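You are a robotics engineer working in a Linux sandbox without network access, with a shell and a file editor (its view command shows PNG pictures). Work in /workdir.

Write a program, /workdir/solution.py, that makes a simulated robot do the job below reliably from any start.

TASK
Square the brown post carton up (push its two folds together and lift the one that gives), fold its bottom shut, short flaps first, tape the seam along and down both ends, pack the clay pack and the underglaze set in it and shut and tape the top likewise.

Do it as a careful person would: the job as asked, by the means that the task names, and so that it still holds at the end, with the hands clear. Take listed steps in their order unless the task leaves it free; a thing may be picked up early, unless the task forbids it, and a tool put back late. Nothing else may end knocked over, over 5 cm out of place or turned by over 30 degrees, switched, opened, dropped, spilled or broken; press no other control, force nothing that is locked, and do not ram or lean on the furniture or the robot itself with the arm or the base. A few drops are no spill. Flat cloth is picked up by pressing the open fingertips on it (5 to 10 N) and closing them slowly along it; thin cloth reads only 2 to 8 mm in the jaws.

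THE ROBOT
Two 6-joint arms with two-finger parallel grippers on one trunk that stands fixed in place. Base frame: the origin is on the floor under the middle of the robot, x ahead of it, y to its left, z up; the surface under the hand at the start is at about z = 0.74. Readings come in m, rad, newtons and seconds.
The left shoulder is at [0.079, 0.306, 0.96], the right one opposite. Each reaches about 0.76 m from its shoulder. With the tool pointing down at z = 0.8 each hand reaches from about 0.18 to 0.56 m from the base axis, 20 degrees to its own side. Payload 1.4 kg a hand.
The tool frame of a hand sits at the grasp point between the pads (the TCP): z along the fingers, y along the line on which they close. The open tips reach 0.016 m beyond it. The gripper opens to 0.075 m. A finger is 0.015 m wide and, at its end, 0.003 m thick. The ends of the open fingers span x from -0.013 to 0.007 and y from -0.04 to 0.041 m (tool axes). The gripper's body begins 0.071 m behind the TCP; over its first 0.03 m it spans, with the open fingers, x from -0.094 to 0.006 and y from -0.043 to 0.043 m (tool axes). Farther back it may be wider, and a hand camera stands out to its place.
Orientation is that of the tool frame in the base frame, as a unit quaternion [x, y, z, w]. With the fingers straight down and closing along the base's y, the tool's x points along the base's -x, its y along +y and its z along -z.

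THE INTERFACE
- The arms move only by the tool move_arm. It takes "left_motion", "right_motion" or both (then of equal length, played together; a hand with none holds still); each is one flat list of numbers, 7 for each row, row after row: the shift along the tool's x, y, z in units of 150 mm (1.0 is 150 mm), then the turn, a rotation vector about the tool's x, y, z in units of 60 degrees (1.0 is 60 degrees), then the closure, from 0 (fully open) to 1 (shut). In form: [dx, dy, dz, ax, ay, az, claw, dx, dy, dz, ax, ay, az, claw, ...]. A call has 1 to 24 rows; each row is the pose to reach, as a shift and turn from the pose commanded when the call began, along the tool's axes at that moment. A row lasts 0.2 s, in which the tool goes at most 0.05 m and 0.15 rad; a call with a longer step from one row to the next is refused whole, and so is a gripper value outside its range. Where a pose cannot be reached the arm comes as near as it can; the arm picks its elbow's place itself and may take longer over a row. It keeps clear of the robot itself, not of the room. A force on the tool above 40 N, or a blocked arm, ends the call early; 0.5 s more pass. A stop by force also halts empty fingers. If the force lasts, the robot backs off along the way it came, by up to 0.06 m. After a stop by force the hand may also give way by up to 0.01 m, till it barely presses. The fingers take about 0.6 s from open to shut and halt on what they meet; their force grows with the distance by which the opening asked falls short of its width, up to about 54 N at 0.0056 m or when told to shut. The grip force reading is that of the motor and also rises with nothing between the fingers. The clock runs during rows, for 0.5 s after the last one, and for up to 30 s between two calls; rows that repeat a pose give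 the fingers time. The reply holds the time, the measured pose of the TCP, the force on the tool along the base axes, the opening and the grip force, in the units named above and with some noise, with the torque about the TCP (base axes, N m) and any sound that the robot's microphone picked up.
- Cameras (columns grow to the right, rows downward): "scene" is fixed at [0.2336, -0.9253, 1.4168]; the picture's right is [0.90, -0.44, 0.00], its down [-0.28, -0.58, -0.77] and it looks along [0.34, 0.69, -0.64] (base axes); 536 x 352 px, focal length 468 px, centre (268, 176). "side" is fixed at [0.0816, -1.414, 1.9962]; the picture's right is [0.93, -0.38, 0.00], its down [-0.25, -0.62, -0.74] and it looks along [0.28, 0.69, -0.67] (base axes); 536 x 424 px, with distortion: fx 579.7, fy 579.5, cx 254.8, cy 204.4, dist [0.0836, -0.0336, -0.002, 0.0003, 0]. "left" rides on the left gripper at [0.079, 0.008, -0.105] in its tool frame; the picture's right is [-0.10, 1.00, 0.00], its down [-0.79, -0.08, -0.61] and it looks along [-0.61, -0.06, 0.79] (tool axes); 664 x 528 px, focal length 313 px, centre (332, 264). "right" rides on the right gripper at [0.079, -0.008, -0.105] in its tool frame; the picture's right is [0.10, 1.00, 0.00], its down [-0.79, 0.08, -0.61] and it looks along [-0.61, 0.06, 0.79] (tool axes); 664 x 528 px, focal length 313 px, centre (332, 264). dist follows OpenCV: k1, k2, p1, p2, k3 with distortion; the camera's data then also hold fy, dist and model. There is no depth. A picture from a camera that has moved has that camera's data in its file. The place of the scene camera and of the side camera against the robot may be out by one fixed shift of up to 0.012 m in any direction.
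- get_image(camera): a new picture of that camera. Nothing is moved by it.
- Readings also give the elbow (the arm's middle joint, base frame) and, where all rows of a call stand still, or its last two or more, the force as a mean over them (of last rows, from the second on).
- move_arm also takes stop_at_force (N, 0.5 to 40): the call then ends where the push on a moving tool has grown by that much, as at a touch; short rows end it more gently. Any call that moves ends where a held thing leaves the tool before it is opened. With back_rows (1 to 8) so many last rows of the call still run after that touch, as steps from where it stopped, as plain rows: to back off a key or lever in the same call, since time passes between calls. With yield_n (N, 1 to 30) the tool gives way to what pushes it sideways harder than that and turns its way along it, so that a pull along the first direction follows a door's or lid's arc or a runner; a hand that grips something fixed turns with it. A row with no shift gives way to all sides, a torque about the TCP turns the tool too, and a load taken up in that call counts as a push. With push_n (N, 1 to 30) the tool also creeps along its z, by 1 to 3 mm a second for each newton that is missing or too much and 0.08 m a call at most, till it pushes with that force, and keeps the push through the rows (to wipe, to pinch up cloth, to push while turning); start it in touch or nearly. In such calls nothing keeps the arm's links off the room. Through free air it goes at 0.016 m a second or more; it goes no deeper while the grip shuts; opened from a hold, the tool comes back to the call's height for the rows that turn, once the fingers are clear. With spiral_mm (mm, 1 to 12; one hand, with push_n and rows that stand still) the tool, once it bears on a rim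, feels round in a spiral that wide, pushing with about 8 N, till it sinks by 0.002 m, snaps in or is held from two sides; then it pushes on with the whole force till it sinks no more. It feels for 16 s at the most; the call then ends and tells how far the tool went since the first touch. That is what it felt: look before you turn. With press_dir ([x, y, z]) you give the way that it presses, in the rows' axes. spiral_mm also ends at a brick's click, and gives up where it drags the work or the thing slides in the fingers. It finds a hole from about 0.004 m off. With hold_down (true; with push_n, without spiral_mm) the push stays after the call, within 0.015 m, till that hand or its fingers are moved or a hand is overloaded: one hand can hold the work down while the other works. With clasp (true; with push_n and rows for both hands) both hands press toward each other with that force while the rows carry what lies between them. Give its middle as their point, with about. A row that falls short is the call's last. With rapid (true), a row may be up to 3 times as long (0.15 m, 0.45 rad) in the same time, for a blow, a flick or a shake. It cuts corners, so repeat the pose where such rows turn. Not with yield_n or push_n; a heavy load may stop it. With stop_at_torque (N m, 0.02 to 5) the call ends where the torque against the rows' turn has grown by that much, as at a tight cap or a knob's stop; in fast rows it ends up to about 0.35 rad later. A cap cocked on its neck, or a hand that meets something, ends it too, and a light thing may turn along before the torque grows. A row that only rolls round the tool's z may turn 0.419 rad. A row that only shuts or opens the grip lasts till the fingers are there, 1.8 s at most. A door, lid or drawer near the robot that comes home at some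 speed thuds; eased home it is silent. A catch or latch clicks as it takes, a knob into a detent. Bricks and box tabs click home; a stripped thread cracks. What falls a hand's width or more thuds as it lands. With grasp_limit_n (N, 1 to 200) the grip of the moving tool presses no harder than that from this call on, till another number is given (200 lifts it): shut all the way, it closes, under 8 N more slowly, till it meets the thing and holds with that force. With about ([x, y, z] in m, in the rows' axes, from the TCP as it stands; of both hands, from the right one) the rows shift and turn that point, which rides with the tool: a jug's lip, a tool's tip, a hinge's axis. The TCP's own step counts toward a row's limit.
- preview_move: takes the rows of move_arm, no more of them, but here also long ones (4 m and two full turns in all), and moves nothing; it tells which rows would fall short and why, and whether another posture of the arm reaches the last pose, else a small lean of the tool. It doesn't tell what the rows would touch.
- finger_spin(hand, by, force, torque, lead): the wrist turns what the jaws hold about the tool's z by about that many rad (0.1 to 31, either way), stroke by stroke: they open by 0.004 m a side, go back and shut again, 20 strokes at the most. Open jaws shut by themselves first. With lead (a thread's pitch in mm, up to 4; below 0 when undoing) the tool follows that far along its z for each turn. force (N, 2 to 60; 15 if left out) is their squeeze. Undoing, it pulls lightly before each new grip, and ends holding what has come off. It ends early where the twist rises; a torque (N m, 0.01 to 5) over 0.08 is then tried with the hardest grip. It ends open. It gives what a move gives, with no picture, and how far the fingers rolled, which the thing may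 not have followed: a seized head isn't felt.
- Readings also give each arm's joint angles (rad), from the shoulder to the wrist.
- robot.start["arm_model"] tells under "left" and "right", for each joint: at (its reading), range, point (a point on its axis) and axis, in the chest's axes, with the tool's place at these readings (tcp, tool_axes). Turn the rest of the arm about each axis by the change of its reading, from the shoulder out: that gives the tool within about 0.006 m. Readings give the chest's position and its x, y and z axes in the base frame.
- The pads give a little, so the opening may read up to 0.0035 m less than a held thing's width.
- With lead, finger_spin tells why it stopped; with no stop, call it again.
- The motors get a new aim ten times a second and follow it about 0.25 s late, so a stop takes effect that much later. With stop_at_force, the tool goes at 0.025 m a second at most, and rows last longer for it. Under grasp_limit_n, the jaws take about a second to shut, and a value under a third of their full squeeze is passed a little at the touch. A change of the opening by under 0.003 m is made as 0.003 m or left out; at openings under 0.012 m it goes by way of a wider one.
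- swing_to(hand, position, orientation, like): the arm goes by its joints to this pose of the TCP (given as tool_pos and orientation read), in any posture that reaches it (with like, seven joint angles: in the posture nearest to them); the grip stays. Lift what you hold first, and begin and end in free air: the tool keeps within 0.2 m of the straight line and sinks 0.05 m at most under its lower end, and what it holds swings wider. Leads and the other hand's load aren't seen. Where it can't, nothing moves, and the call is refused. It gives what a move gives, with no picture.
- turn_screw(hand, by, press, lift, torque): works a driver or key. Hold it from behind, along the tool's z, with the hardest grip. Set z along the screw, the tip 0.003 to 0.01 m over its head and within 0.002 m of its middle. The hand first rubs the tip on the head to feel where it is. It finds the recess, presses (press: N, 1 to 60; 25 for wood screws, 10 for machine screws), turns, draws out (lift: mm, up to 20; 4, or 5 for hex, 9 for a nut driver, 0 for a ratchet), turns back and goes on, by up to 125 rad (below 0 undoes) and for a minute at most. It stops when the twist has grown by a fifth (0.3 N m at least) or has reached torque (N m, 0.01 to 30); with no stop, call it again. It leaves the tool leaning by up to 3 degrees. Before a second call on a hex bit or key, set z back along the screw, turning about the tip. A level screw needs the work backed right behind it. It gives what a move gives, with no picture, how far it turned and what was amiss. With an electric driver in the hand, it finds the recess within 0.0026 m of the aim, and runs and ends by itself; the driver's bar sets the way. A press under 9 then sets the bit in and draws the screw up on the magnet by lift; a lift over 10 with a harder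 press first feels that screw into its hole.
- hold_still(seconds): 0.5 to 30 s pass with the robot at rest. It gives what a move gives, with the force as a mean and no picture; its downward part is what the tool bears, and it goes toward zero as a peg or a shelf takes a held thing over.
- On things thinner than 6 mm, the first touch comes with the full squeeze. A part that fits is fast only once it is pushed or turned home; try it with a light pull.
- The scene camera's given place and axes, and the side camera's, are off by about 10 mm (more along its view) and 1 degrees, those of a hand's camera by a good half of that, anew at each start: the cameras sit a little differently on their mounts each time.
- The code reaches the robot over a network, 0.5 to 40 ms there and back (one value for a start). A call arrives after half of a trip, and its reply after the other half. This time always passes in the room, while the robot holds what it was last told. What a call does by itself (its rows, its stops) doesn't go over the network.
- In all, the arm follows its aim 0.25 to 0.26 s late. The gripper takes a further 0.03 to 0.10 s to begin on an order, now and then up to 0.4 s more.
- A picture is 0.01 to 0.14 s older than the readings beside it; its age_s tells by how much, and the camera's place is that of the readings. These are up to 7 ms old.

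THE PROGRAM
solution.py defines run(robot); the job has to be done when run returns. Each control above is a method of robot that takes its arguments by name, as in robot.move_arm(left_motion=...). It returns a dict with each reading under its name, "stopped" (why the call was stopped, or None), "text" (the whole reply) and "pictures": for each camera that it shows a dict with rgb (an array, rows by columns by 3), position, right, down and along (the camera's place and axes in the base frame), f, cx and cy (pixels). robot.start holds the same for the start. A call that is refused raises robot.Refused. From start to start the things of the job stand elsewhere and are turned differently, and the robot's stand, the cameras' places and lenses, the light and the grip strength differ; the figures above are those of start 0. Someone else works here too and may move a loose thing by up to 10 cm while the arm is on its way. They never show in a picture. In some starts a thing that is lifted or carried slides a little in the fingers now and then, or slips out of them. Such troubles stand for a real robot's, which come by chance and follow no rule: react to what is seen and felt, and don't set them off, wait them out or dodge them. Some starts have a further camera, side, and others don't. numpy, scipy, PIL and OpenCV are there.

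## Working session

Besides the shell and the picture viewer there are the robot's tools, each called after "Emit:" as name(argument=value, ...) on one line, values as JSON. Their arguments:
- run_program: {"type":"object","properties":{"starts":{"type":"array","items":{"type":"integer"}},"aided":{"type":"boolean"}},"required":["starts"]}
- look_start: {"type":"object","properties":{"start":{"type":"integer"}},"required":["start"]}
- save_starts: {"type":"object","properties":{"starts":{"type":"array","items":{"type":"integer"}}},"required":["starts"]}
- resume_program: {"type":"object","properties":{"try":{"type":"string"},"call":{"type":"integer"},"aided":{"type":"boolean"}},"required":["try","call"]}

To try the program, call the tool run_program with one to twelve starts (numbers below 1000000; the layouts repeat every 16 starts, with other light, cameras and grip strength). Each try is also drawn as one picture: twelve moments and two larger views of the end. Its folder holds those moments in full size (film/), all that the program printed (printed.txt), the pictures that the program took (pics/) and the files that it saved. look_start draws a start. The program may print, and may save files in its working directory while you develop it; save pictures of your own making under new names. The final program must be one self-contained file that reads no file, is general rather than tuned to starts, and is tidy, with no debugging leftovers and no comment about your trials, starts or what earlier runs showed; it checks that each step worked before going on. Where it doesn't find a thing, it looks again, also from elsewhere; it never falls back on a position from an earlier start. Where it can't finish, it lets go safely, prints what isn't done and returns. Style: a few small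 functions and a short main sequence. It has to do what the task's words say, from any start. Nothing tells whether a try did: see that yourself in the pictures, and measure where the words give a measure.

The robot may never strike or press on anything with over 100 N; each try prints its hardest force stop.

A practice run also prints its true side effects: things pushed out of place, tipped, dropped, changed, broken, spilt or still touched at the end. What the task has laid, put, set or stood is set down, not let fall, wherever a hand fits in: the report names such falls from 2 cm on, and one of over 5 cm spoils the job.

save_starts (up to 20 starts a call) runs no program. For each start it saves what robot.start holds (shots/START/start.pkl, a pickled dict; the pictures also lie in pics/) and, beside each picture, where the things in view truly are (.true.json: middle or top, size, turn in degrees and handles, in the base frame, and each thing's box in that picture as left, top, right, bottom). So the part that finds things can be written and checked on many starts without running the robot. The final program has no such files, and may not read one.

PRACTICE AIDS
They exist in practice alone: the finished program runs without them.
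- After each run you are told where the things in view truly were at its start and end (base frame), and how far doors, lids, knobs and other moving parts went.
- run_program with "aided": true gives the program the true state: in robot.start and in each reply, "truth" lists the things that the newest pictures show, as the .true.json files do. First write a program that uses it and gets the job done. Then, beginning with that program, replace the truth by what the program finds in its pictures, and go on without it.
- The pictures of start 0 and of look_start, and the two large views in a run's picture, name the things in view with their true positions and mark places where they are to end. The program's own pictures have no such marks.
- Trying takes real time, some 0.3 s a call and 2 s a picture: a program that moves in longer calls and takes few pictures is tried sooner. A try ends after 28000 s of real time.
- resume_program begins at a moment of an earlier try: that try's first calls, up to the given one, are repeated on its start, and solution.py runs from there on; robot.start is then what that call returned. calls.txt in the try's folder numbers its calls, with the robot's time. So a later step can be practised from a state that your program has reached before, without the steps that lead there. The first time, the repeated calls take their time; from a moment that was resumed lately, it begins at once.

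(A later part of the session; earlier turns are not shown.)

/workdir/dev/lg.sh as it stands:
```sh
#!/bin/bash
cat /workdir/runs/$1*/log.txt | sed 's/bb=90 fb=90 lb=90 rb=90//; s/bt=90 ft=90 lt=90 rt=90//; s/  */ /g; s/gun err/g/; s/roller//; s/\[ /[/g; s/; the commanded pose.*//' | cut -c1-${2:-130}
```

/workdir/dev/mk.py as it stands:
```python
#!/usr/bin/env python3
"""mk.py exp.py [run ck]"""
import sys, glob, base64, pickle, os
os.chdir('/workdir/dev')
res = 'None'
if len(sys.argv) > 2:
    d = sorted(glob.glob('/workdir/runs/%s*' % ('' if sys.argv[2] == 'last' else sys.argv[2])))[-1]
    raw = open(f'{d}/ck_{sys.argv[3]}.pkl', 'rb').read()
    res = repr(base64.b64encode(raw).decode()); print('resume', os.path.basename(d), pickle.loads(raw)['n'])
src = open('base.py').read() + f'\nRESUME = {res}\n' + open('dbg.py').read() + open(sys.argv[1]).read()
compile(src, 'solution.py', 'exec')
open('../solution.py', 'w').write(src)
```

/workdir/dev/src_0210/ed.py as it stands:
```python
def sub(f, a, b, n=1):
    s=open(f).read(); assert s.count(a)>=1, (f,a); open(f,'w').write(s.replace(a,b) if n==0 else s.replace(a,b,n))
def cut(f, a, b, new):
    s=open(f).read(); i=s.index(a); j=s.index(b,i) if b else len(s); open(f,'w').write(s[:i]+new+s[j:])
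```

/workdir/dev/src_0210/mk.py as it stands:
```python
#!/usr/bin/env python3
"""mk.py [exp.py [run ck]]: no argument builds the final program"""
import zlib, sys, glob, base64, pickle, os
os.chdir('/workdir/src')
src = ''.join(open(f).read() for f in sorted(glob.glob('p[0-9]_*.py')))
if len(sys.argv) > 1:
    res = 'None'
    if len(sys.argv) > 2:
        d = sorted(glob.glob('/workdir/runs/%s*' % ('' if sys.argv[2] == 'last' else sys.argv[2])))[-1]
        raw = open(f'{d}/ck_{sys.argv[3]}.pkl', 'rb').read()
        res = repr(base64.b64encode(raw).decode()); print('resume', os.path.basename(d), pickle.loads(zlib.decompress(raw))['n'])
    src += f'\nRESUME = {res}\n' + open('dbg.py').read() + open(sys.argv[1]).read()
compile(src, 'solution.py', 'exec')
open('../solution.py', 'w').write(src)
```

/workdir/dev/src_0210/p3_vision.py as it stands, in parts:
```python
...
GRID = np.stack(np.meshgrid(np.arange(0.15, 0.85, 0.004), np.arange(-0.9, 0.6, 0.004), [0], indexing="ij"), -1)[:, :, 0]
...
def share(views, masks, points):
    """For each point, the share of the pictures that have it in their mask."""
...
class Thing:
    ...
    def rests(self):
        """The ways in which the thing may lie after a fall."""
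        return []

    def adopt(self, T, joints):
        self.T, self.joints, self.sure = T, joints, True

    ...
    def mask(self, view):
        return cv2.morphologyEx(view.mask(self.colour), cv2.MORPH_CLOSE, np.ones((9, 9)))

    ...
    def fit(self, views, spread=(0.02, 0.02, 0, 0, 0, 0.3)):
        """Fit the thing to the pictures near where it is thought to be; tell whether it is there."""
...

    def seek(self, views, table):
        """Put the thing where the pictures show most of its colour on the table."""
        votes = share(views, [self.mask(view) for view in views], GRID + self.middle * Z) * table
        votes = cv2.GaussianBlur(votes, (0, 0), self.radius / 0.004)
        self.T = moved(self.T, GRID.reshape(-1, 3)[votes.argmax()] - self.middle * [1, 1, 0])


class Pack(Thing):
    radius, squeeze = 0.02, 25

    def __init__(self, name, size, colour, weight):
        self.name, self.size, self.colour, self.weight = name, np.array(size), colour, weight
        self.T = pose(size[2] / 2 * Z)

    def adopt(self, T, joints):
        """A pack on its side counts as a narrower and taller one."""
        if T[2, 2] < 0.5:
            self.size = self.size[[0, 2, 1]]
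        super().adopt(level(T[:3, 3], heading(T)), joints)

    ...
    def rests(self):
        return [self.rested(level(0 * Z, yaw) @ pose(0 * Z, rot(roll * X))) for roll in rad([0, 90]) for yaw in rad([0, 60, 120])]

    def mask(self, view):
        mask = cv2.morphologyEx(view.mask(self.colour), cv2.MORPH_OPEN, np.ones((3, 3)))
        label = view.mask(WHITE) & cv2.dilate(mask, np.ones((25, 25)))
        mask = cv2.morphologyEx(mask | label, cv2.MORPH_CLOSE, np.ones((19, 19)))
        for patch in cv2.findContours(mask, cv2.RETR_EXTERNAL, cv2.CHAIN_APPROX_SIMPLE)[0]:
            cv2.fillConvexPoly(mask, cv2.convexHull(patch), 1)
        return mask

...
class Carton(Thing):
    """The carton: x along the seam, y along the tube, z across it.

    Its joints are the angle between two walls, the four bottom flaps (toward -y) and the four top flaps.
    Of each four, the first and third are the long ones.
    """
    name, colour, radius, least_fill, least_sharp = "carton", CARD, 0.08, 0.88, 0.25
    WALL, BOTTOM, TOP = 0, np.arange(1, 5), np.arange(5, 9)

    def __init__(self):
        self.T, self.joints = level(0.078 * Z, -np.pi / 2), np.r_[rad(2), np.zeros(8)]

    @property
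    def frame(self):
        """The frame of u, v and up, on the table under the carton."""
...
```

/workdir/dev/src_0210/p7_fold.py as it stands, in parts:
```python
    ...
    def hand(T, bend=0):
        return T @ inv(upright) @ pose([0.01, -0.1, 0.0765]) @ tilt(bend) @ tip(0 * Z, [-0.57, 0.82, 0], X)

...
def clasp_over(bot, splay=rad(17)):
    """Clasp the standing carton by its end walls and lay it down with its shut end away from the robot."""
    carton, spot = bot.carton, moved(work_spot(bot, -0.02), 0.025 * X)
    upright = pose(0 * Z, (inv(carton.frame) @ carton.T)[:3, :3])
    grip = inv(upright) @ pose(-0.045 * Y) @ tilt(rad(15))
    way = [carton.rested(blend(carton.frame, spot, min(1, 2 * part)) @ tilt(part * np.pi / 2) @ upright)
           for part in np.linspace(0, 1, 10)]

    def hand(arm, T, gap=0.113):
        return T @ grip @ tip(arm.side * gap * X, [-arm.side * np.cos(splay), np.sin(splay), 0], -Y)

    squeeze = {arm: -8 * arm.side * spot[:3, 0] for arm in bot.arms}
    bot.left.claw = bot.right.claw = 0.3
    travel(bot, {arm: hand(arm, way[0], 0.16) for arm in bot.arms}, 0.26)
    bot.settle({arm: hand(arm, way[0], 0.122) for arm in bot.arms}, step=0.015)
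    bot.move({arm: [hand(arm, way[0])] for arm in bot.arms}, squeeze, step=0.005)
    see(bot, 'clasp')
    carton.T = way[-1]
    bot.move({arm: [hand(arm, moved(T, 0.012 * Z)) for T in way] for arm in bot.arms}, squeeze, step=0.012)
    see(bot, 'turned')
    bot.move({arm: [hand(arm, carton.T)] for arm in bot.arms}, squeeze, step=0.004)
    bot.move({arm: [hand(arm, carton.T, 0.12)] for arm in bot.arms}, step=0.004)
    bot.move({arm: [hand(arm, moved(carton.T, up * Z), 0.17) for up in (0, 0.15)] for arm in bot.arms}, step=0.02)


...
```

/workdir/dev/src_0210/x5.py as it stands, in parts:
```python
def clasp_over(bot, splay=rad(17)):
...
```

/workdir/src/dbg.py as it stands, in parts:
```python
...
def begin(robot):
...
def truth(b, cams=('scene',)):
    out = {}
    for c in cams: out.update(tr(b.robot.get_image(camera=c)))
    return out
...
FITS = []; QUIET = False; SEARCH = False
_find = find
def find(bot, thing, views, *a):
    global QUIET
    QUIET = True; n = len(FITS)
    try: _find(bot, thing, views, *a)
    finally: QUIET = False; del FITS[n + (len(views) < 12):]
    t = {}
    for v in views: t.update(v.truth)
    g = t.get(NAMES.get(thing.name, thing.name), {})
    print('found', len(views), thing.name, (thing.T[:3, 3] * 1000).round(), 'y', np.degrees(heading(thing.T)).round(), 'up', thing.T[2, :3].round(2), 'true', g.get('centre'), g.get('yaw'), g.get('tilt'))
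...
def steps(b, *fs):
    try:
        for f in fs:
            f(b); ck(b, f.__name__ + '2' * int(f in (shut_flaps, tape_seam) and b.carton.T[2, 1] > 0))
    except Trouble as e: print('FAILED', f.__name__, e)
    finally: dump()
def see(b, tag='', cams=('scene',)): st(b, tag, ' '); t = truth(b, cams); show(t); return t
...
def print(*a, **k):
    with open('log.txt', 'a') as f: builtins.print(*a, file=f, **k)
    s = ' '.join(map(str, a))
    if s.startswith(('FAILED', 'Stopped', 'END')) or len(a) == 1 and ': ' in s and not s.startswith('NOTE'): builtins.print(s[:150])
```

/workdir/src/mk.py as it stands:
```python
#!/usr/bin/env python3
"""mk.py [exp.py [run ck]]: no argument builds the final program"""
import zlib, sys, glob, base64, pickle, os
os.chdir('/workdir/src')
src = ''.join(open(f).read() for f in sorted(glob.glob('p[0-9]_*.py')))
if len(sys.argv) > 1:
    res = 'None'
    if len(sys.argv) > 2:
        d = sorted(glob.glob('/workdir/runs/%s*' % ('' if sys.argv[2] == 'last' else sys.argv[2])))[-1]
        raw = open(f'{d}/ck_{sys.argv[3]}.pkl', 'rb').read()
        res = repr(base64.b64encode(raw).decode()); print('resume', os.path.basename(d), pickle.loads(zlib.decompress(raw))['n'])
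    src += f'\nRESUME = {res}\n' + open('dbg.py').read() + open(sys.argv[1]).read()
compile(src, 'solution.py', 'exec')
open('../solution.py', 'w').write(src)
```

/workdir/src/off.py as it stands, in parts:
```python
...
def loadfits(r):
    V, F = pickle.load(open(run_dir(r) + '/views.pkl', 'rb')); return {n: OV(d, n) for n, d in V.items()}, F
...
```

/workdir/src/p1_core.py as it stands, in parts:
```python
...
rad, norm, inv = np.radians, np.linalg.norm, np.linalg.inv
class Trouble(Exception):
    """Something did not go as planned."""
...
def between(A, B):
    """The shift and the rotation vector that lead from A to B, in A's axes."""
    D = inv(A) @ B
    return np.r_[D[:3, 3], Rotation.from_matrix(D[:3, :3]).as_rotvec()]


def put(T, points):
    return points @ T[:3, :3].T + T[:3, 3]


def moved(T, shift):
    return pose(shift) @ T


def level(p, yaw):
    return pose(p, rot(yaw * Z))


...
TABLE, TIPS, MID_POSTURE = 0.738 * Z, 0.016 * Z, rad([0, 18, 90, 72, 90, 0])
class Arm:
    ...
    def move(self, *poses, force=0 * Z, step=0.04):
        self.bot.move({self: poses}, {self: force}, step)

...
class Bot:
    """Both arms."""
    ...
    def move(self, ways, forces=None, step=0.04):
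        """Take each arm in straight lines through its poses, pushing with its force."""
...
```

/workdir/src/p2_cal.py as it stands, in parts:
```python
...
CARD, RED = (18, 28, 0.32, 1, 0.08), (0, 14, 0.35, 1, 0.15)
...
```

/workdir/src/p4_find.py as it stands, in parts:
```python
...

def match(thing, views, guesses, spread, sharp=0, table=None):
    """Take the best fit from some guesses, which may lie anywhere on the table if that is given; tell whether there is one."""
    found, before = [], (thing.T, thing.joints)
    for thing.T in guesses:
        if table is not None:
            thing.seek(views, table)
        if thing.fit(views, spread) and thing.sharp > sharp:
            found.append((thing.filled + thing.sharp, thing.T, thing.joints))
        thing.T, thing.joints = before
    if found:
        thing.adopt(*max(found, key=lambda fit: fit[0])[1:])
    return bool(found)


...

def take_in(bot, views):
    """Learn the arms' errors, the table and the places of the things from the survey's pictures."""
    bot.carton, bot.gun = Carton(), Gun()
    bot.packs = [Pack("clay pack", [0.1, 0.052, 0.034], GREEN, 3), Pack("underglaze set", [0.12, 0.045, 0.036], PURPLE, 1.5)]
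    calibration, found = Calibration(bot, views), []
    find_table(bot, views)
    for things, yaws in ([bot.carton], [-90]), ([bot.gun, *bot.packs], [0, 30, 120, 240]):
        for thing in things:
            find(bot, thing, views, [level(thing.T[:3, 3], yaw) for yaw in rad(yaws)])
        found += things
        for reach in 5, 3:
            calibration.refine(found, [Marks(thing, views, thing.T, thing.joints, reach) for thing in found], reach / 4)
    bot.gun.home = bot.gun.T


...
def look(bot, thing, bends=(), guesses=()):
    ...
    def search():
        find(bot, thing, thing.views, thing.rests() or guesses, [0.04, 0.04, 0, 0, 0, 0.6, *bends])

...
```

```bash
cd /workdir/src; cat > x3.py <<'E'
def run(robot):
    b = begin(robot); move = Bot.move
    def mv(s, ways, forces=None, step=0.04):
        if len(ways) == 2 and len(ways[s.left]) == 10:
            for k in range(10):
                move(s, {a: [w[k]] for a, w in ways.items()}, forces, step); t = truth(s, ('scene', 'left')); c = t.get('brown post carton', {})
                print(k, *[f"{(put(w[k], TIPS) * 1000).round()} {((put(a.T, TIPS) - put(w[k], TIPS)) * 1000).round()} {np.degrees(between(w[k], a.T)[3:]).round()} F{np.round(s.robot.last[a.name + '_contact_force'])}" for a, w in ways.items()], c.get('centre'), c.get('tilt'), c.get('yaw'))
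        else: move(s, ways, forces, step)
    Bot.move = mv
    clasp_over(b)
E
python3 mk.py x3.py 086_start9 tape_seam
```

```text
resume 086_start9 401
```

Emit:
resume_program(try="086_start9", call=401, aided=true)

```text
start 9: the program ran to its end; ended at 675 s after 44 calls; force stops 0; side effects: none; picture: runs/087_start9/film.png
truly, at the start (base frame, m): brown post carton middle [0.483, -0.185, 0.742], turned -93.0 degrees; clay pack middle [0.453, 0.053, 0.757], turned -46.0 degrees; brown post carton inside top [0.439, -0.183, 0.818], turned -93.0 degrees; underglaze set middle [0.576, 0.015, 0.758], turned 119.0 degrees; brown post carton front bottom flap middle [0.395, -0.181, 0.742], turned to 0.0 degrees (shut 90.0, open 0.0); brown post carton left bottom flap middle [0.4, -0.146, 0.748], turned to 0.0 degrees (shut 90.0, open 0.0); brown post carton back bottom flap middle [0.387, -0.33, 0.751], turned to 0.0 degrees (shut 90.0, open 0.0); brown post carton right bottom flap middle [0.39, -0.366, 0.744], turned to -0.0 degrees (shut 90.0, open 0.0); brown post carton left wall middle [0.485, -0.15, 0.748], turned to 2.0 degrees (shut 90.0, open 0.0); brown post carton back wall middle [0.476, -0.335, 0.751], turned to 178.0 degrees (shut 90.0, open 0.0); brown post carton right wall middle [0.474, -0.37, 0.744], turned to 2.0 degrees (shut 90.0, open 0.0); brown post carton left top flap middle [0.57, -0.154, 0.748], turned to 0.0 degrees (shut 90.0, open 0.0); brown post carton front top flap middle [0.572, -0.189, 0.742], turned to 0.0 degrees (shut 90.0, open 0.0); brown post carton back top flap middle [0.565, -0.339, 0.751], turned to 0.0 degrees (shut 90.0, open 0.0); brown post carton right top flap middle [0.559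, -0.374, 0.744], turned to -0.0 degrees (shut 90.0, open 0.0)
truly, at the end (base frame, m): brown post carton middle [0.494, -0.02, 0.742], turned 92.0 degrees; clay pack middle [0.403, 0.25, 0.757], turned -90.0 degrees; underglaze set middle [0.502, 0.251, 0.758], turned 91.0 degrees; brown post carton right wall middle [0.49, 0.091, 0.819], turned to 90.6 degrees (shut 90.0, open 0.0); brown post carton left wall middle [0.498, -0.132, 0.819], turned to 90.6 degrees (shut 90.0, open 0.0); brown post carton left top flap middle [0.413, -0.136, 0.819], turned to 0.0 degrees (shut 90.0, open 0.0); brown post carton back wall middle [0.494, -0.021, 0.895], turned to 89.4 degrees (shut 90.0, open 0.0); brown post carton right top flap middle [0.405, 0.088, 0.819], turned to -0.0 degrees (shut 90.0, open 0.0); brown post carton back top flap middle [0.405, -0.025, 0.895], turned to 0.5 degrees (shut 90.0, open 0.0); brown post carton right bottom flap middle [0.538, 0.055, 0.818], turned to 90.0 degrees (shut 90.0, open 0.0); brown post carton left bottom flap middle [0.543, -0.092, 0.819], turned to 89.9 degrees (shut 90.0, open 0.0); brown post carton back bottom flap middle [0.544, -0.02, 0.857], turned to 90.2 degrees (shut 90.0, open 0.0); brown post carton front bottom flap middle [0.544, -0.018, 0.78], turned to 90.3 degrees (shut 90.0, open 0.0); brown post carton front top flap middle [0.405, -0.023, 0.742], turned to 0.8 degrees (shut 90.0, open 0.0); red tape gun middle [0.485, -0.488, 0.769], turned 45.0 degrees; carton leaflet middle [0.839, -0.36, 0.873], turned -90.0 degrees
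truly, parts that move: brown post carton front bottom flap turns from 90 (shut) to 0 (open) degrees: 0 at the start, -0.1 to 90.3 on the way, 90.3 at the end; brown post carton left bottom flap turns from 90 (shut) to 0 (open) degrees: 0 at the start, -0.1 to 144.3 on the way, 89.9 at the end; brown post carton back bottom flap turns from 90 (shut) to 0 (open) degrees: 0 at the start, -10.1 to 90.3 on the way, 90.2 at the end; brown post carton right bottom flap turns from 90 (shut) to 0 (open) degrees: -0 at the start, -0 to 145 on the way, 90 at the end; brown post carton left wall turns from 90 (shut) to 0 (open) degrees: 2 at the start, 2 to 134.5 on the way, 90.6 at the end; brown post carton back wall turns from 90 (shut) to 0 (open) degrees: 178 at the start, 45.5 to 178 on the way, 89.4 at the end; brown post carton right wall turns from 90 (shut) to 0 (open) degrees: 2 at the start, 2 to 134.5 on the way, 90.6 at the end; brown post carton left top flap turns from 90 (shut) to 0 (open) degrees: 0 at the start, 0 to 0 on the way, 0 at the end
```

```bash
cd /workdir; dev/lg.sh 087 220; python3 - <<'E'
import cv2,glob,numpy as np
fs=sorted(glob.glob('runs/087*/pics/*_scene.png'))[-12:]
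c=[cv2.imread(f) for f in fs]; print(len(c),c[0].shape)
c=[cv2.resize(i[60:300,120:420],None,fx=1.3,fy=1.3) for i in c]
cv2.imwrite('v/a.png',np.vstack([np.hstack(c[0:8:2]),np.hstack(c[7:11])]))
E
```

```text
clasp L [415 111 124] F[0 9 0] R [389 -115 129] F[-1 -9 1] lw=91 | [0.526, -0.016, 0.868] y83 t90 
0 [414. 110. 139.] [1. 2. -4.] [-0. -1. -1.] F[3. 8. -4.] [391. -115. 139.] [-5. -0. 1.] [1. 1. 0.] F[-0. -9. -2.] [0.525, -0.018, 0.876] 89 82.0
1 [419. 106. 158.] [7. 1. -6.] [-0. -2. -1.] F[2. 9. -4.] [401. -119. 158.] [-7. 1. 3.] [0. 2. 0.] F[-2. -8. -2.] None None None
2 [425. 103. 173.] [4. 2. -5.] [-0. -1. -0.] F[0. 9. -4.] [413. -123. 173.] [-3. -0. 0.] [0. 1. -0.] F[-2. -8. -1.] None None None
3 [433. 99. 183.] [4. 2. -7.] [-0. -1. -0.] F[0. 8. -3.] [426. -127. 183.] [-1. 0. 0.] [0. 1. 0.] F[-2. -6. -0.] None None None
4 [442. 95. 188.] [1. 1. -6.] [-0. -1. -0.] F[-1. 9. -2.] [440. -131. 188.] [-2. -0. 0.] [0. 0. 0.] F[-3. -8. 0.] None None None
5 [450. 93. 188.] [0. 1. -4.] [-0. -0. 0.] F[-3. 9. -0.] [450. -133. 188.] [-1. 0. 0.] [-0. -0. -0.] F[-2. -6. -0.] None None None
6 [457. 93. 182.] [1. 0. -4.] [-0. -0. -0.] F[0. 11. -0.] [457. -133. 182.] [-0. -0. 1.] [-0. -0. -0.] F[-2. -8. 0.] None None None
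7 [464. 93. 171.] [0. 0. -4.] [0. -0. -0.] F[-3. 9. 0.] [464. -133. 171.] [1. -1. -0.] [-0. -0. -0.] F[-2. -8. 0.] None None None
8 [471. 93. 155.] [0. -0. -4.] [0. -1. -0.] F[-3. 6. 1.] [471. -133. 155.] [0. 1. 1.] [0. -0. 1.] F[-4. -6. 1.] [0.479, -0.008, 0.751] 5 91.0
9 [479. 93. 135.] [3. -1. 4.] [0. 0. 1.] F[1. 8. -0.] [479. -133. 135.] [7. 1. 23.] [-1. 4. -2.] F[-4. -5. 6.] [0.483, -0.019, 0.745] 3 91.0
turned L [482 92 139] F[1 8 0] R [486 -132 158] F[-4 -5 6] lw=91 | [0.483, -0.019, 0.745] y91 t3 
12 (352, 536, 3)
```

View /workdir/v/a.png

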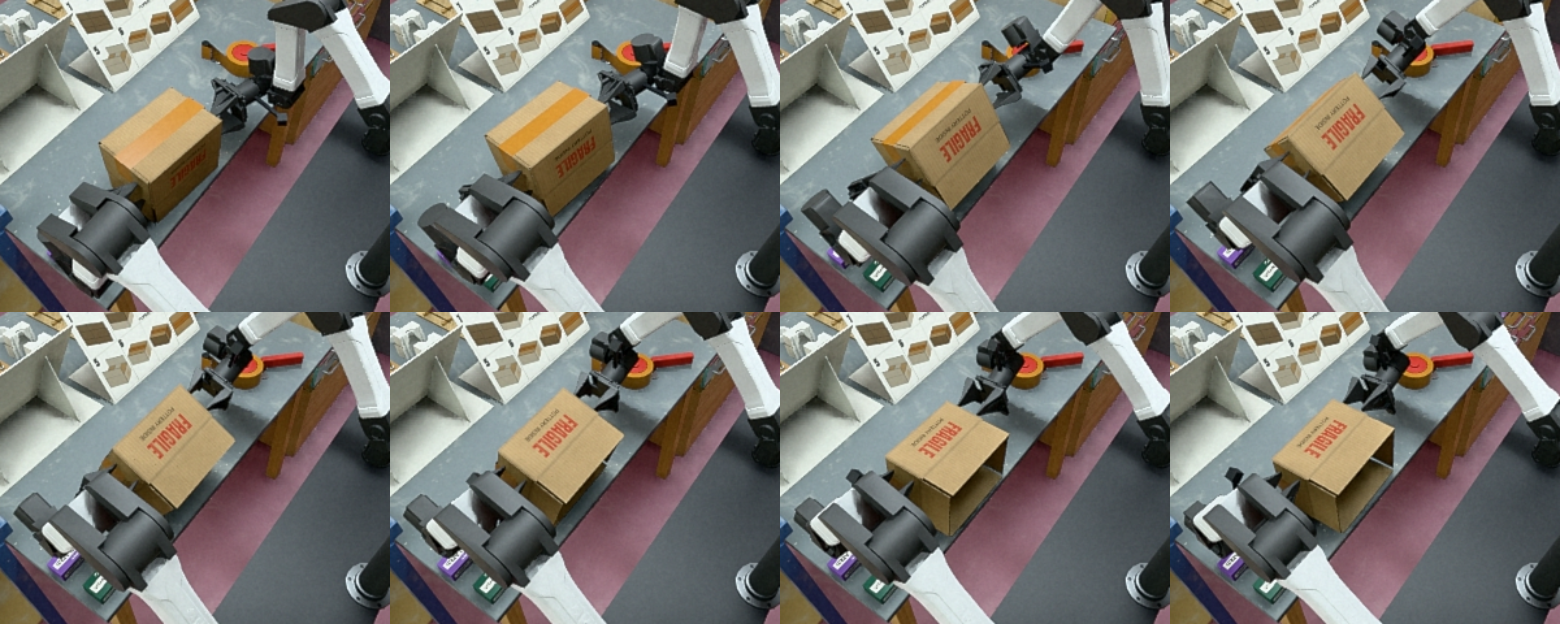

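```bash
cd /workdir/src; cat > e1.py <<'E'
from ed import *
sub('p7_fold.py', 'moved(T, 0.012 * Z)) for T in way]', 'moved(T, 0.04 * Z)) for T in way]')
sub('p7_fold.py', '''[hand(arm, carton.T)] for arm in bot.arms}, squeeze, step=0.004)''', '''[hand(arm, moved(carton.T, 0.003 * Z))] for arm in bot.arms}, squeeze, step=0.005)
    see(bot, 'lowered')''')
cut('p3_vision.py', '    def seek(', 'class Pack', '''    def seek(self, views, table, guesses):
        """The guessed poses, moved to where the pictures show most of the thing's colour on the table."""
        masks, poses = [self.mask(view) for view in views], []
        for T in guesses:
            middle = put(T @ inv(self.T), self.middle)
            votes = cv2.GaussianBlur(share(views, masks, GRID + middle * Z) * table, (0, 0), self.radius / 0.004)
            poses.append(moved(T, GRID.reshape(-1, 3)[votes.argmax()] - middle * [1, 1, 0]))
        return poses


''')
cut('p4_find.py', 'def match(', 'def take_in', '''def match(thing, views, guesses, spread, sharp=0):
    """Take the best fit from some guessed poses; tell whether there is one."""
    found, before = [], (thing.T, thing.joints)
    for thing.T in guesses:
        if thing.fit(views, spread) and thing.sharp > sharp:
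            found.append((thing.filled + thing.sharp, thing.T, thing.joints))
        thing.T, thing.joints = before
    if found:
        thing.adopt(*max(found, key=lambda fit: fit[0])[1:])
    return bool(found)


def find(thing, views, guesses, bends=()):
    if not match(thing, views, guesses, [0.045, 0.045, 0, 0, 0, 0.6, *bends]):
        raise Trouble(f"the {thing.name} was not found")


''')
sub('p4_find.py', "find(bot, thing, views, [level(thing.T[:3, 3], yaw) for yaw in rad(yaws)])", "find(thing, views, thing.seek(views, bot.table, [level(thing.T[:3, 3], yaw) for yaw in rad(yaws)]))")
sub('p4_find.py', "find(bot, thing, thing.views, thing.rests() or guesses, [0.04, 0.04, 0, 0, 0, 0.6, *bends])", "find(thing, thing.views, guesses + thing.seek(thing.views, bot.table, thing.rests() or guesses), bends)")
sub('p3_vision.py', '"carton", CARD, 0.08, 0.88, 0.25', '"carton", CARD, 0.08, 0.88, 0.3')
sub('dbg.py', 'def find(bot, thing, views, *a):', 'def find(thing, views, *a):')
sub('dbg.py', '_find(bot, thing, views, *a)', '_find(thing, views, *a)')
sub('dbg.py', "del FITS[n + (len(views) < 12):]", "del FITS[n + (len(views) < 20):]")
E
python3 e1.py; cat > x3.py <<'E'
def run(robot):
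    b = begin(robot); steps(b, turn_over)
E
python3 mk.py x3.py 086_start9 tape_seam;  python3 - <<'E'
from off import *
V,F=loadfits('086_start27'); print([n for n in sorted(V) if 600<n<660]); print([f[1] for f in F if 600<f[1][-1]<660])
E
ls ../runs/086_start27/pics/*.png | sed 's/.*\///' | awk -F_ '$1>690 && $1<760' | tr '\n' ' '
```

```text
resume 086_start9 401
[601, 603, 605, 607, 611, 631, 633, 635, 637, 638, 640, 641, 643, 644, 650, 651, 653, 654, 656, 658]
[[600, 601], [603, 605, 607], [611], [631, 633, 635], [631, 633, 635, 637, 638, 640, 641, 643, 644], [650, 651], [653, 654]]
694_left.png 695_right.png 697_left.png 698_right.png 700_right.png 702_right.png 705_right.png 707_left.png 708_right.png 710_left.png 711_right.png 713_left.png 714_right.png 721_left.png 722_right.png 724_left.png 725_right.png 727_right.png 729_right.png 731_right.png 733_left.png 734_right.png 736_left.png 737_right.png 739_left.png 740_right.png 747_left.png 748_right.png 750_left.png 751_right.png 753_right.png 755_right.png 757_right.png 759_left.png 
```

Emit:
resume_program(try="086_start9", call=401, aided=true)

```text
start 9: the program ran to its end; ended at 700 s after 33 calls; force stops 0; side effects: none; picture: runs/088_start9/film.png
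truly, at the start (base frame, m): brown post carton middle [0.483, -0.185, 0.742], turned -93.0 degrees; clay pack middle [0.453, 0.053, 0.757], turned -46.0 degrees; brown post carton inside top [0.439, -0.183, 0.818], turned -93.0 degrees; underglaze set middle [0.576, 0.015, 0.758], turned 119.0 degrees; brown post carton front bottom flap middle [0.395, -0.181, 0.742], turned to 0.0 degrees (shut 90.0, open 0.0); brown post carton left bottom flap middle [0.4, -0.146, 0.748], turned to 0.0 degrees (shut 90.0, open 0.0); brown post carton back bottom flap middle [0.387, -0.33, 0.751], turned to 0.0 degrees (shut 90.0, open 0.0); brown post carton right bottom flap middle [0.39, -0.366, 0.744], turned to -0.0 degrees (shut 90.0, open 0.0); brown post carton left wall middle [0.485, -0.15, 0.748], turned to 2.0 degrees (shut 90.0, open 0.0); brown post carton back wall middle [0.476, -0.335, 0.751], turned to 178.0 degrees (shut 90.0, open 0.0); brown post carton right wall middle [0.474, -0.37, 0.744], turned to 2.0 degrees (shut 90.0, open 0.0); brown post carton left top flap middle [0.57, -0.154, 0.748], turned to 0.0 degrees (shut 90.0, open 0.0); brown post carton front top flap middle [0.572, -0.189, 0.742], turned to 0.0 degrees (shut 90.0, open 0.0); brown post carton back top flap middle [0.565, -0.339, 0.751], turned to 0.0 degrees (shut 90.0, open 0.0); brown post carton right top flap middle [0.559, -0.374, 0.744], turned to -0.0 degrees (shut 90.0, open 0.0)
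truly, at the end (base frame, m): brown post carton middle [0.449, 0.037, 0.052], turned 110.0 degrees; clay pack middle [0.403, 0.25, 0.757], turned -90.0 degrees; brown post carton inside top [0.521, 0.063, 0.008], turned 110.0 degrees; underglaze set middle [0.502, 0.251, 0.758], turned 91.0 degrees; red tape gun middle [0.485, -0.488, 0.769], turned 45.0 degrees
truly, parts that move: brown post carton front bottom flap turns from 90 (shut) to 0 (open) degrees: 0 at the start, 0 to 90.3 on the way, 90.3 at the end; brown post carton left bottom flap turns from 90 (shut) to 0 (open) degrees: 0 at the start, 0 to 90 on the way, 90 at the end; brown post carton back bottom flap turns from 90 (shut) to 0 (open) degrees: 0 at the start, 0 to 90.3 on the way, 90.2 at the end; brown post carton right bottom flap turns from 90 (shut) to 0 (open) degrees: -0 at the start, -0 to 90 on the way, 90 at the end; brown post carton left wall turns from 90 (shut) to 0 (open) degrees: 2 at the start, 2 to 90.6 on the way, 90.6 at the end; brown post carton back wall turns from 90 (shut) to 0 (open) degrees: 178 at the start, 89.4 to 178 on the way, 89.4 at the end; brown post carton right wall turns from 90 (shut) to 0 (open) degrees: 2 at the start, 2 to 90.6 on the way, 90.6 at the end; brown post carton left top flap turns from 90 (shut) to 0 (open) degrees: 0 at the start, 0 to 0 on the way, 0 at the end
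FAILED turn_over the carton was not found
```

```bash
cd /workdir; dev/lg.sh 088 160
```

```text
clasp L [413 111 125] F[0 11 1] R [389 -116 127] F[-2 -10 3] lw=91 | [0.526, -0.015, 0.867] y84 t90 
turned L [480 93 163] F[0 9 0] R [478 -134 160] F[-2 -8 1] lw=91 | [0.406, -0.012, 0.776] y90 t34 
lowered L [484 92 148] F[-2 7 4] R [489 -133 154] F[0 -6 4] lw=91 | [0.405, -0.02, 0.772] y91 t37 
NOTE 415 heard: thud, thud, thud
fit 419 carton 0 f0.12 s0.10 [479 -20 78] y90 err [30 -57 690] y 110.0 [91 90 90 90 90 0 0 0 0]
 true | [0.449, 0.037, 0.052] y110 t90 
fit 419 carton 0 f0.03 s0.16 [447 -7 127] y84 err [74 -52 815] y 110.0 [91 90 90 90 90 0 0 0 0]
 true | [0.449, 0.037, 0.052] y110 t90 
fit 422 carton 0 f0.03 s0.10 [479 -20 78] y90 err [30 -57 690] y 110.0 [91 90 90 90 90 0 0 0 0]
 true | [0.449, 0.037, 0.052] y110 t90 
fit 422 carton 0 f0.03 s0.14 [447 -7 127] y84 err [74 -52 815] y 110.0 [91 90 90 90 90 0 0 0 0]
 true | [0.449, 0.037, 0.052] y110 t90 
fit 425 carton 0 f0.02 s0.12 [479 -20 78] y90 err [30 -57 690] y 110.0 [91 90 90 90 90 0 0 0 0]
 true | [0.449, 0.037, 0.052] y110 t90 
fit 425 carton 0 f0.02 s0.11 [447 -7 127] y84 err [74 -52 815] y 110.0 [91 90 90 90 90 0 0 0 0]
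 true | [0.449, 0.037, 0.052] y110 t90 
FAILED turn_over the carton was not found
```

View /workdir/runs/086_start27/film/11_1538s.png

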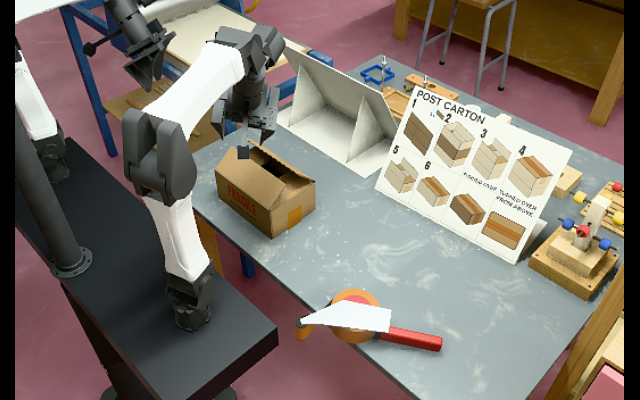

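```bash
cd /workdir/src; wc -l p*.py; cat p1_core.py
```

```text
  310 p1_core.py
  136 p2_cal.py
  296 p3_vision.py
   93 p4_find.py
  139 p5_hands.py
   89 p6_square.py
  174 p7_fold.py
  163 p8_tape.py
   77 p9_pack.py
 1477 total
"""Square up, shut, pack and tape a post carton with two soft arms and their hand cameras.

Places are in the base frame with heights counted from the table top. On the carton, u runs
along the seam to the robot's right and v runs away from the robot.
"""
from contextlib import suppress
from itertools import combinations

import cv2
import numpy as np
from scipy.optimize import least_squares
from scipy.spatial.transform import Rotation

X, Y, Z = np.eye(3)
rad, norm, inv = np.radians, np.linalg.norm, np.linalg.inv


class Trouble(Exception):
    """Something did not go as planned."""


# ---------------------------------------------------------------- geometry

def unit(v):
    return np.asarray(v, float) / norm(v, axis=-1, keepdims=True)


def rot(v):
    return cv2.Rodrigues(np.asarray(v, float))[0]


def pose(p, R=np.eye(3)):
    T = np.eye(4)
    T[:3, :3], T[:3, 3] = R, p
    return T


def screw(x):
    """The pose for a shift and a rotation vector."""
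    return pose(x[:3], rot(x[3:6]))


def between(A, B):
    """The shift and the rotation vector that lead from A to B, in A's axes."""
    D = inv(A) @ B
    return np.r_[D[:3, 3], Rotation.from_matrix(D[:3, :3]).as_rotvec()]


def put(T, points):
    return points @ T[:3, :3].T + T[:3, 3]


def moved(T, shift):
    return pose(shift) @ T


def level(p, yaw):
    return pose(p, rot(yaw * Z))


def heading(T):
    return np.arctan2(T[1, 0], T[0, 0])


def blend(A, B, part):
    """The pose part of the way from A to B."""
    return A @ screw(between(A, B) * part)


def near(A, B, shift, turn):
    d = between(A, B)
    return norm(d[:3]) < shift and norm(d[3:]) < turn


def wrap(angle, period=2 * np.pi):
    return (angle + period / 2) % period - period / 2


def tip(p, along, x):
    """The tool pose with the fingertips at p, pointing along a direction."""
    z = unit(along)
    y = unit(np.cross(z, x))
    return pose(p - 0.016 * z, np.column_stack([np.cross(y, z), y, z]))


# ---------------------------------------------------------------- arms

LOW = np.array([-2.52, -1.47, 0.64, -1.47, 0.10, -1.99])
HIGH = np.array([2.95, 1.99, 2.99, 1.47, 3.04, 1.99])
UPPER, FORE, ELBOW_BEND = 0.264, 0.2523, 0.2402
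STIFFNESS = np.array([80, 80, 80, 10, 10, 10.0])
FLEX = np.array([0.0012, 0.0012, 0.0012, 0.008, 0.010, 0.012])
FRICTION = np.array([0.0035, 0.0105, 0.0075, 0.0045, 0.0055, 0.0045])
HAND_WEIGHT, HAND_MIDDLE = np.array([0, 22, 8, 7, 8, 10.0]), np.array([-0.032, 0, -0.096])
TABLE, TIPS, MID_POSTURE = 0.738 * Z, 0.016 * Z, rad([0, 18, 90, 72, 90, 0])


class Arm:
    """One arm. `read` and `sent` are motor angles; `q` and `T` are the true angles and tool pose."""

    def __init__(self, bot, name, side):
        self.bot, self.name, self.side = bot, name, side
        self.shoulder = np.array([0.06, -0.3 * side, 0.96])
        self.claw, self.load, self.holds = 0.0, (0.0, TIPS), None
        self.set_errors(np.zeros(18))
        self.update(bot.robot.start)
        self.sent = self.read
        picture = bot.robot.start["pictures"][name]
        axes = np.column_stack([picture[k] for k in ("right", "down", "along")])
        self.mount = inv(moved(self.chain(self.read)[0], self.shoulder)) @ pose(picture["position"], axes)

    def set_errors(self, x):
        """Take the zero errors of the joints, and the errors of the shoulder's and camera's place.

        In a middle posture the tool is where it is read: the offset makes up for the joints' errors there.
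        """
        self.zero, self.skew = x[:6], screw(x[12:])
        self.offset = (self.chain(MID_POSTURE)[0] - self.chain(MID_POSTURE + self.bend(MID_POSTURE))[0])[:3, 3]
        self.base = moved(screw(x[6:12]), self.shoulder - TABLE + self.offset)

    def update(self, reply):
        self.read = np.delete(reply[self.name + "_joint angles"], 2)
        self.width = reply[self.name + "_width"]

    @property
    def q(self):
        return self.read + self.bend(self.read)

    @property
    def T(self):
        return self.place(self.q)

    def chain(self, q):
        """The tool pose seen from the shoulder, and the Jacobian."""
        turn, aside, roll = self.side * np.array([q[0], np.pi / 2 - q[4], q[5]])
        out, n = np.array([[np.cos(turn), np.sin(turn), 0], [-np.sin(turn), np.cos(turn), 0]])
        upper, fore, hand = (np.sin(t) * out + np.cos(t) * Z for t in np.cumsum(q[1:4]) - [0, ELBOW_BEND, 0])
        joints = np.cumsum([0 * Z, 0.02 * out, UPPER * upper, FORE * fore, 0.074 * hand, 0 * Z], 0)
        z, x0 = np.cos(aside) * hand + np.sin(aside) * n, np.cross(n, hand)
        x = np.cos(roll) * x0 + np.sin(roll) * np.cross(z, x0)
        p = joints[-1] + 0.1663 * z + 0.044 * x
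        axes = np.array([self.side * Z, n, n, n, self.side * x0, self.side * z])
        return pose(p, np.column_stack([x, np.cross(z, x), z])), np.c_[np.cross(axes, p - joints), axes].T

    def place(self, q):
        return self.base @ self.chain(q)[0]

    def camera(self, read):
        return self.place(read + self.bend(read)) @ self.mount @ self.skew

    def angles(self, T):
        """The joint angles for a tool pose, whether or not they are in range."""
        x, _, z, p = (inv(self.base) @ T)[:3].T
        wrist = p - 0.1663 * z - 0.044 * x
        out = unit(wrist * [1, 1, 0])
        n, pitch = np.cross(Z, out), np.arctan2(-z[2], z @ out)
        hand = np.cos(pitch) * out - np.sin(pitch) * Z
        w, x0 = wrist - 0.074 * hand - 0.02 * out, np.cross(n, hand)
        stretch = (w @ w - UPPER**2 - FORE**2) / (2 * UPPER * FORE)
        elbow = np.arccos(np.clip(stretch, -1, 1)) - max(stretch - 1, 0)
        lift = np.arctan2(w @ out, w[2]) - np.arctan2(FORE * np.sin(elbow), UPPER + FORE * np.cos(elbow))
        turn, aside = np.arctan2(out[1], out[0]), np.arcsin(z @ n)
        roll = np.arctan2(np.cross(x0, x) @ z, x0 @ x)
        return np.array([self.side * turn, lift, elbow + ELBOW_BEND, pitch + np.pi / 2 - lift - elbow - ELBOW_BEND,
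                         np.pi / 2 - self.side * aside, self.side * roll])

    def margin(self, T):
        """How far the pose is from the end of a joint, in truth or by the readings; below zero it is out of reach."""
        q = np.array([self.angles(moved(T, self.offset)), self.angles(T) - self.zero])
        return min((q - LOW).min(), (HIGH - q).min())

    def within(self, T, low, high):
        """Joint angles in a range that put the fingertips where T has them, leaning as little as need be."""
        def miss(q):
            return between(T @ pose(TIPS), self.place(q) @ pose(TIPS)) * np.repeat([1, 0.02], 3)

        fits = [least_squares(miss, np.clip(q, low + 1e-3, high - 1e-3), bounds=(low, high)) for q in (self.angles(T), self.q)]
        return min(fits, key=lambda fit: fit.cost).x

    def reach(self, T):
        if self.margin(T) >= 0:
            return self.angles(T)
        T = moved(self.place(self.within(moved(T, self.offset), LOW, HIGH)), -self.offset)
        return self.within(T, LOW + self.zero, HIGH + self.zero)

    def torque(self, q, force, at):
        """The joint torques that give a force at a point of the tool."""
        T, J = self.chain(q)
        return J.T @ np.r_[force, np.cross(T[:3, :3] @ at, force)]

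    def bend(self, q):
        """True less read joint angles."""
        weight, middle = self.load
        return self.zero + FLEX * (HAND_WEIGHT * self.torque(q, -Z, HAND_MIDDLE) + self.torque(q, -weight * Z, middle))

    def order(self, q, force=0 * Z):
        """The motor angles that hold the soft arm at q while its fingertips, or the tape gun's roller, push with a force."""
        weight, middle = self.load
        at = put(inv(self.holds.hand), Gun.ROLLER) if isinstance(self.holds, Gun) else TIPS
        return (q - self.bend(q) + self.torque(q, weight * Z, middle) / STIFFNESS
                + self.torque(q, force, at) * (1 / STIFFNESS + FLEX))

    def lead(self, qs, force=0 * Z):
        """Motor angles that draw the arm through qs against the friction in its joints."""
        drag, orders = np.zeros(6), []
        for before, q in zip([self.q, *qs], qs):
            drag = np.clip(drag + 4 * (q - before), -FRICTION, FRICTION)
            orders.append(self.order(q, force) + drag)
        return orders

    def short_of(self, T):
        return norm(put(T, TIPS) - put(self.T, TIPS))

    def spring(self, T):
        """The force that holds the fingertips back from where T has them."""
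        J = np.array([self.torque(self.q, e, TIPS) for e in (X, Y, Z)])
        return np.linalg.solve(J / STIFFNESS @ J.T, put(T, TIPS) - put(self.T, TIPS))

    def move(self, *poses, force=0 * Z, step=0.04):
        self.bot.move({self: poses}, {self: force}, step)

    def grip(self, claw, limit=200):
        self.claw = claw
        self.bot.send({self: [self.sent] * 6}, grasp_limit_n=limit)

    def regain(self):
        """After a call that was cut short, tell the motors anew to stay where they are."""
        self.sent = np.clip(self.order(self.q), LOW, HIGH)
        T = moved(self.chain(self.sent)[0], self.shoulder)
        self.bot.call("swing_to", hand=self.name, position=T[:3, 3].tolist(),
                      orientation=Rotation.from_matrix(T[:3, :3]).as_quat().tolist(),
                      like=np.insert(self.sent, 2, 0).tolist())


class Bot:
    """Both arms."""

    def __init__(self, robot):
        self.robot, self.heard_snap = robot, False
        self.arms = self.left, self.right = Arm(self, "left", -1), Arm(self, "right", 1)

    def call(self, tool, **args):
        try:
            reply = getattr(self.robot, tool)(**args)
        except self.robot.Refused as refusal:
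            raise Trouble(str(refusal)) from refusal
        for arm in self.arms:
            arm.update(reply)
        self.heard_snap |= "snap" in reply["text"]
        return reply

    def wait(self, seconds):
        self.call("hold_still", seconds=seconds)

    def send(self, orders, **options):
        """Play motor angles, given for each arm in equal numbers."""
        arms = list(orders)
        rows = [np.array([arm.sent for arm in arms])]
        goals = list(np.clip(np.stack(list(orders.values()), 1), LOW - 0.04, HIGH + 0.04))
        while goals:
            short = all(near(arm.place(a), arm.place(b), 0.049, 0.145) for arm, a, b in zip(arms, rows[-1], goals[0]))
            if short:
                rows.append(goals.pop(0))
            else:
                goals.insert(0, (rows[-1] + goals[0]) / 2)
        for i in range(1, len(rows), 24):
            part, motions = np.array(rows[i:i + 24]), {}
            for arm, qs in zip(arms, part.swapaxes(0, 1)):
                steps = [between(arm.place(arm.sent), arm.place(q)) / np.repeat([0.15, rad(60)], 3) for q in qs]
                motions[arm.name + "_motion"] = np.c_[steps, np.full(len(qs), arm.claw)].ravel().tolist()
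            reply = self.call("move_arm", **motions, **options)
            for arm, q in zip(arms, part[-1]):
                arm.sent = q
            if reply["stopped"] or "out of reach" in reply["text"]:
                arrived = all(near(arm.place(arm.read), arm.place(arm.sent), 0.02, 0.12) for arm in self.arms)
                for arm in self.arms:
                    arm.regain()
                if not (arrived and "blocked" in reply["text"]):
                    raise Trouble(reply["stopped"] or "a hand could not get there")

    def move(self, ways, forces=None, step=0.04):
        """Take each arm in straight lines through its poses, pushing with its force."""
        qs, now = {arm: [] for arm in ways}, [arm.T for arm in ways]
        for goals in zip(*ways.values()):
            shift, turn = norm([between(A, B).reshape(2, 3) for A, B in zip(now, goals)], axis=2).max(0)
            n = int(max(shift / step, turn / min(0.12, 6 * step))) + 1
            for arm, A, B in zip(ways, now, goals):
                qs[arm] += [arm.reach(blend(A, B, k / n)) for k in range(1, n + 1)]
            now = goals
        self.send({arm: arm.lead(qs[arm], (forces or {}).get(arm, 0 * Z)) for arm in ways})

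    def swing(self, goals):
        """Take each arm by its joints through free air to its angles."""
        n = int(max(abs(q - arm.q).max() for arm, q in goals.items()) / 0.1) + 1
        ease = np.minimum(np.arange(1, n + 2) / n, 1)[:, None]
        self.send({arm: arm.lead(arm.q + ease * (q - arm.q)) for arm, q in goals.items()})

    def settle(self, goals, step=0.04):
        """Move to poses and then work off what friction leaves of the way, unless something blocks it."""
        self.move({arm: [T] for arm, T in goals.items()}, step=step)
        for _ in range(3):
            orders = {}
            for arm, T in goals.items():
                q = arm.reach(T)
                if 0.001 < arm.short_of(arm.place(q)) < 0.015:
                    lag, miss = arm.sent - arm.order(arm.q), q - arm.q
                    fresh = np.clip(4 * miss, -FRICTION, FRICTION)
                    orders[arm] = [arm.order(q) + np.where((lag - fresh) * np.sign(miss) > 0, lag, fresh)]
            if orders:
                self.send(orders)
```

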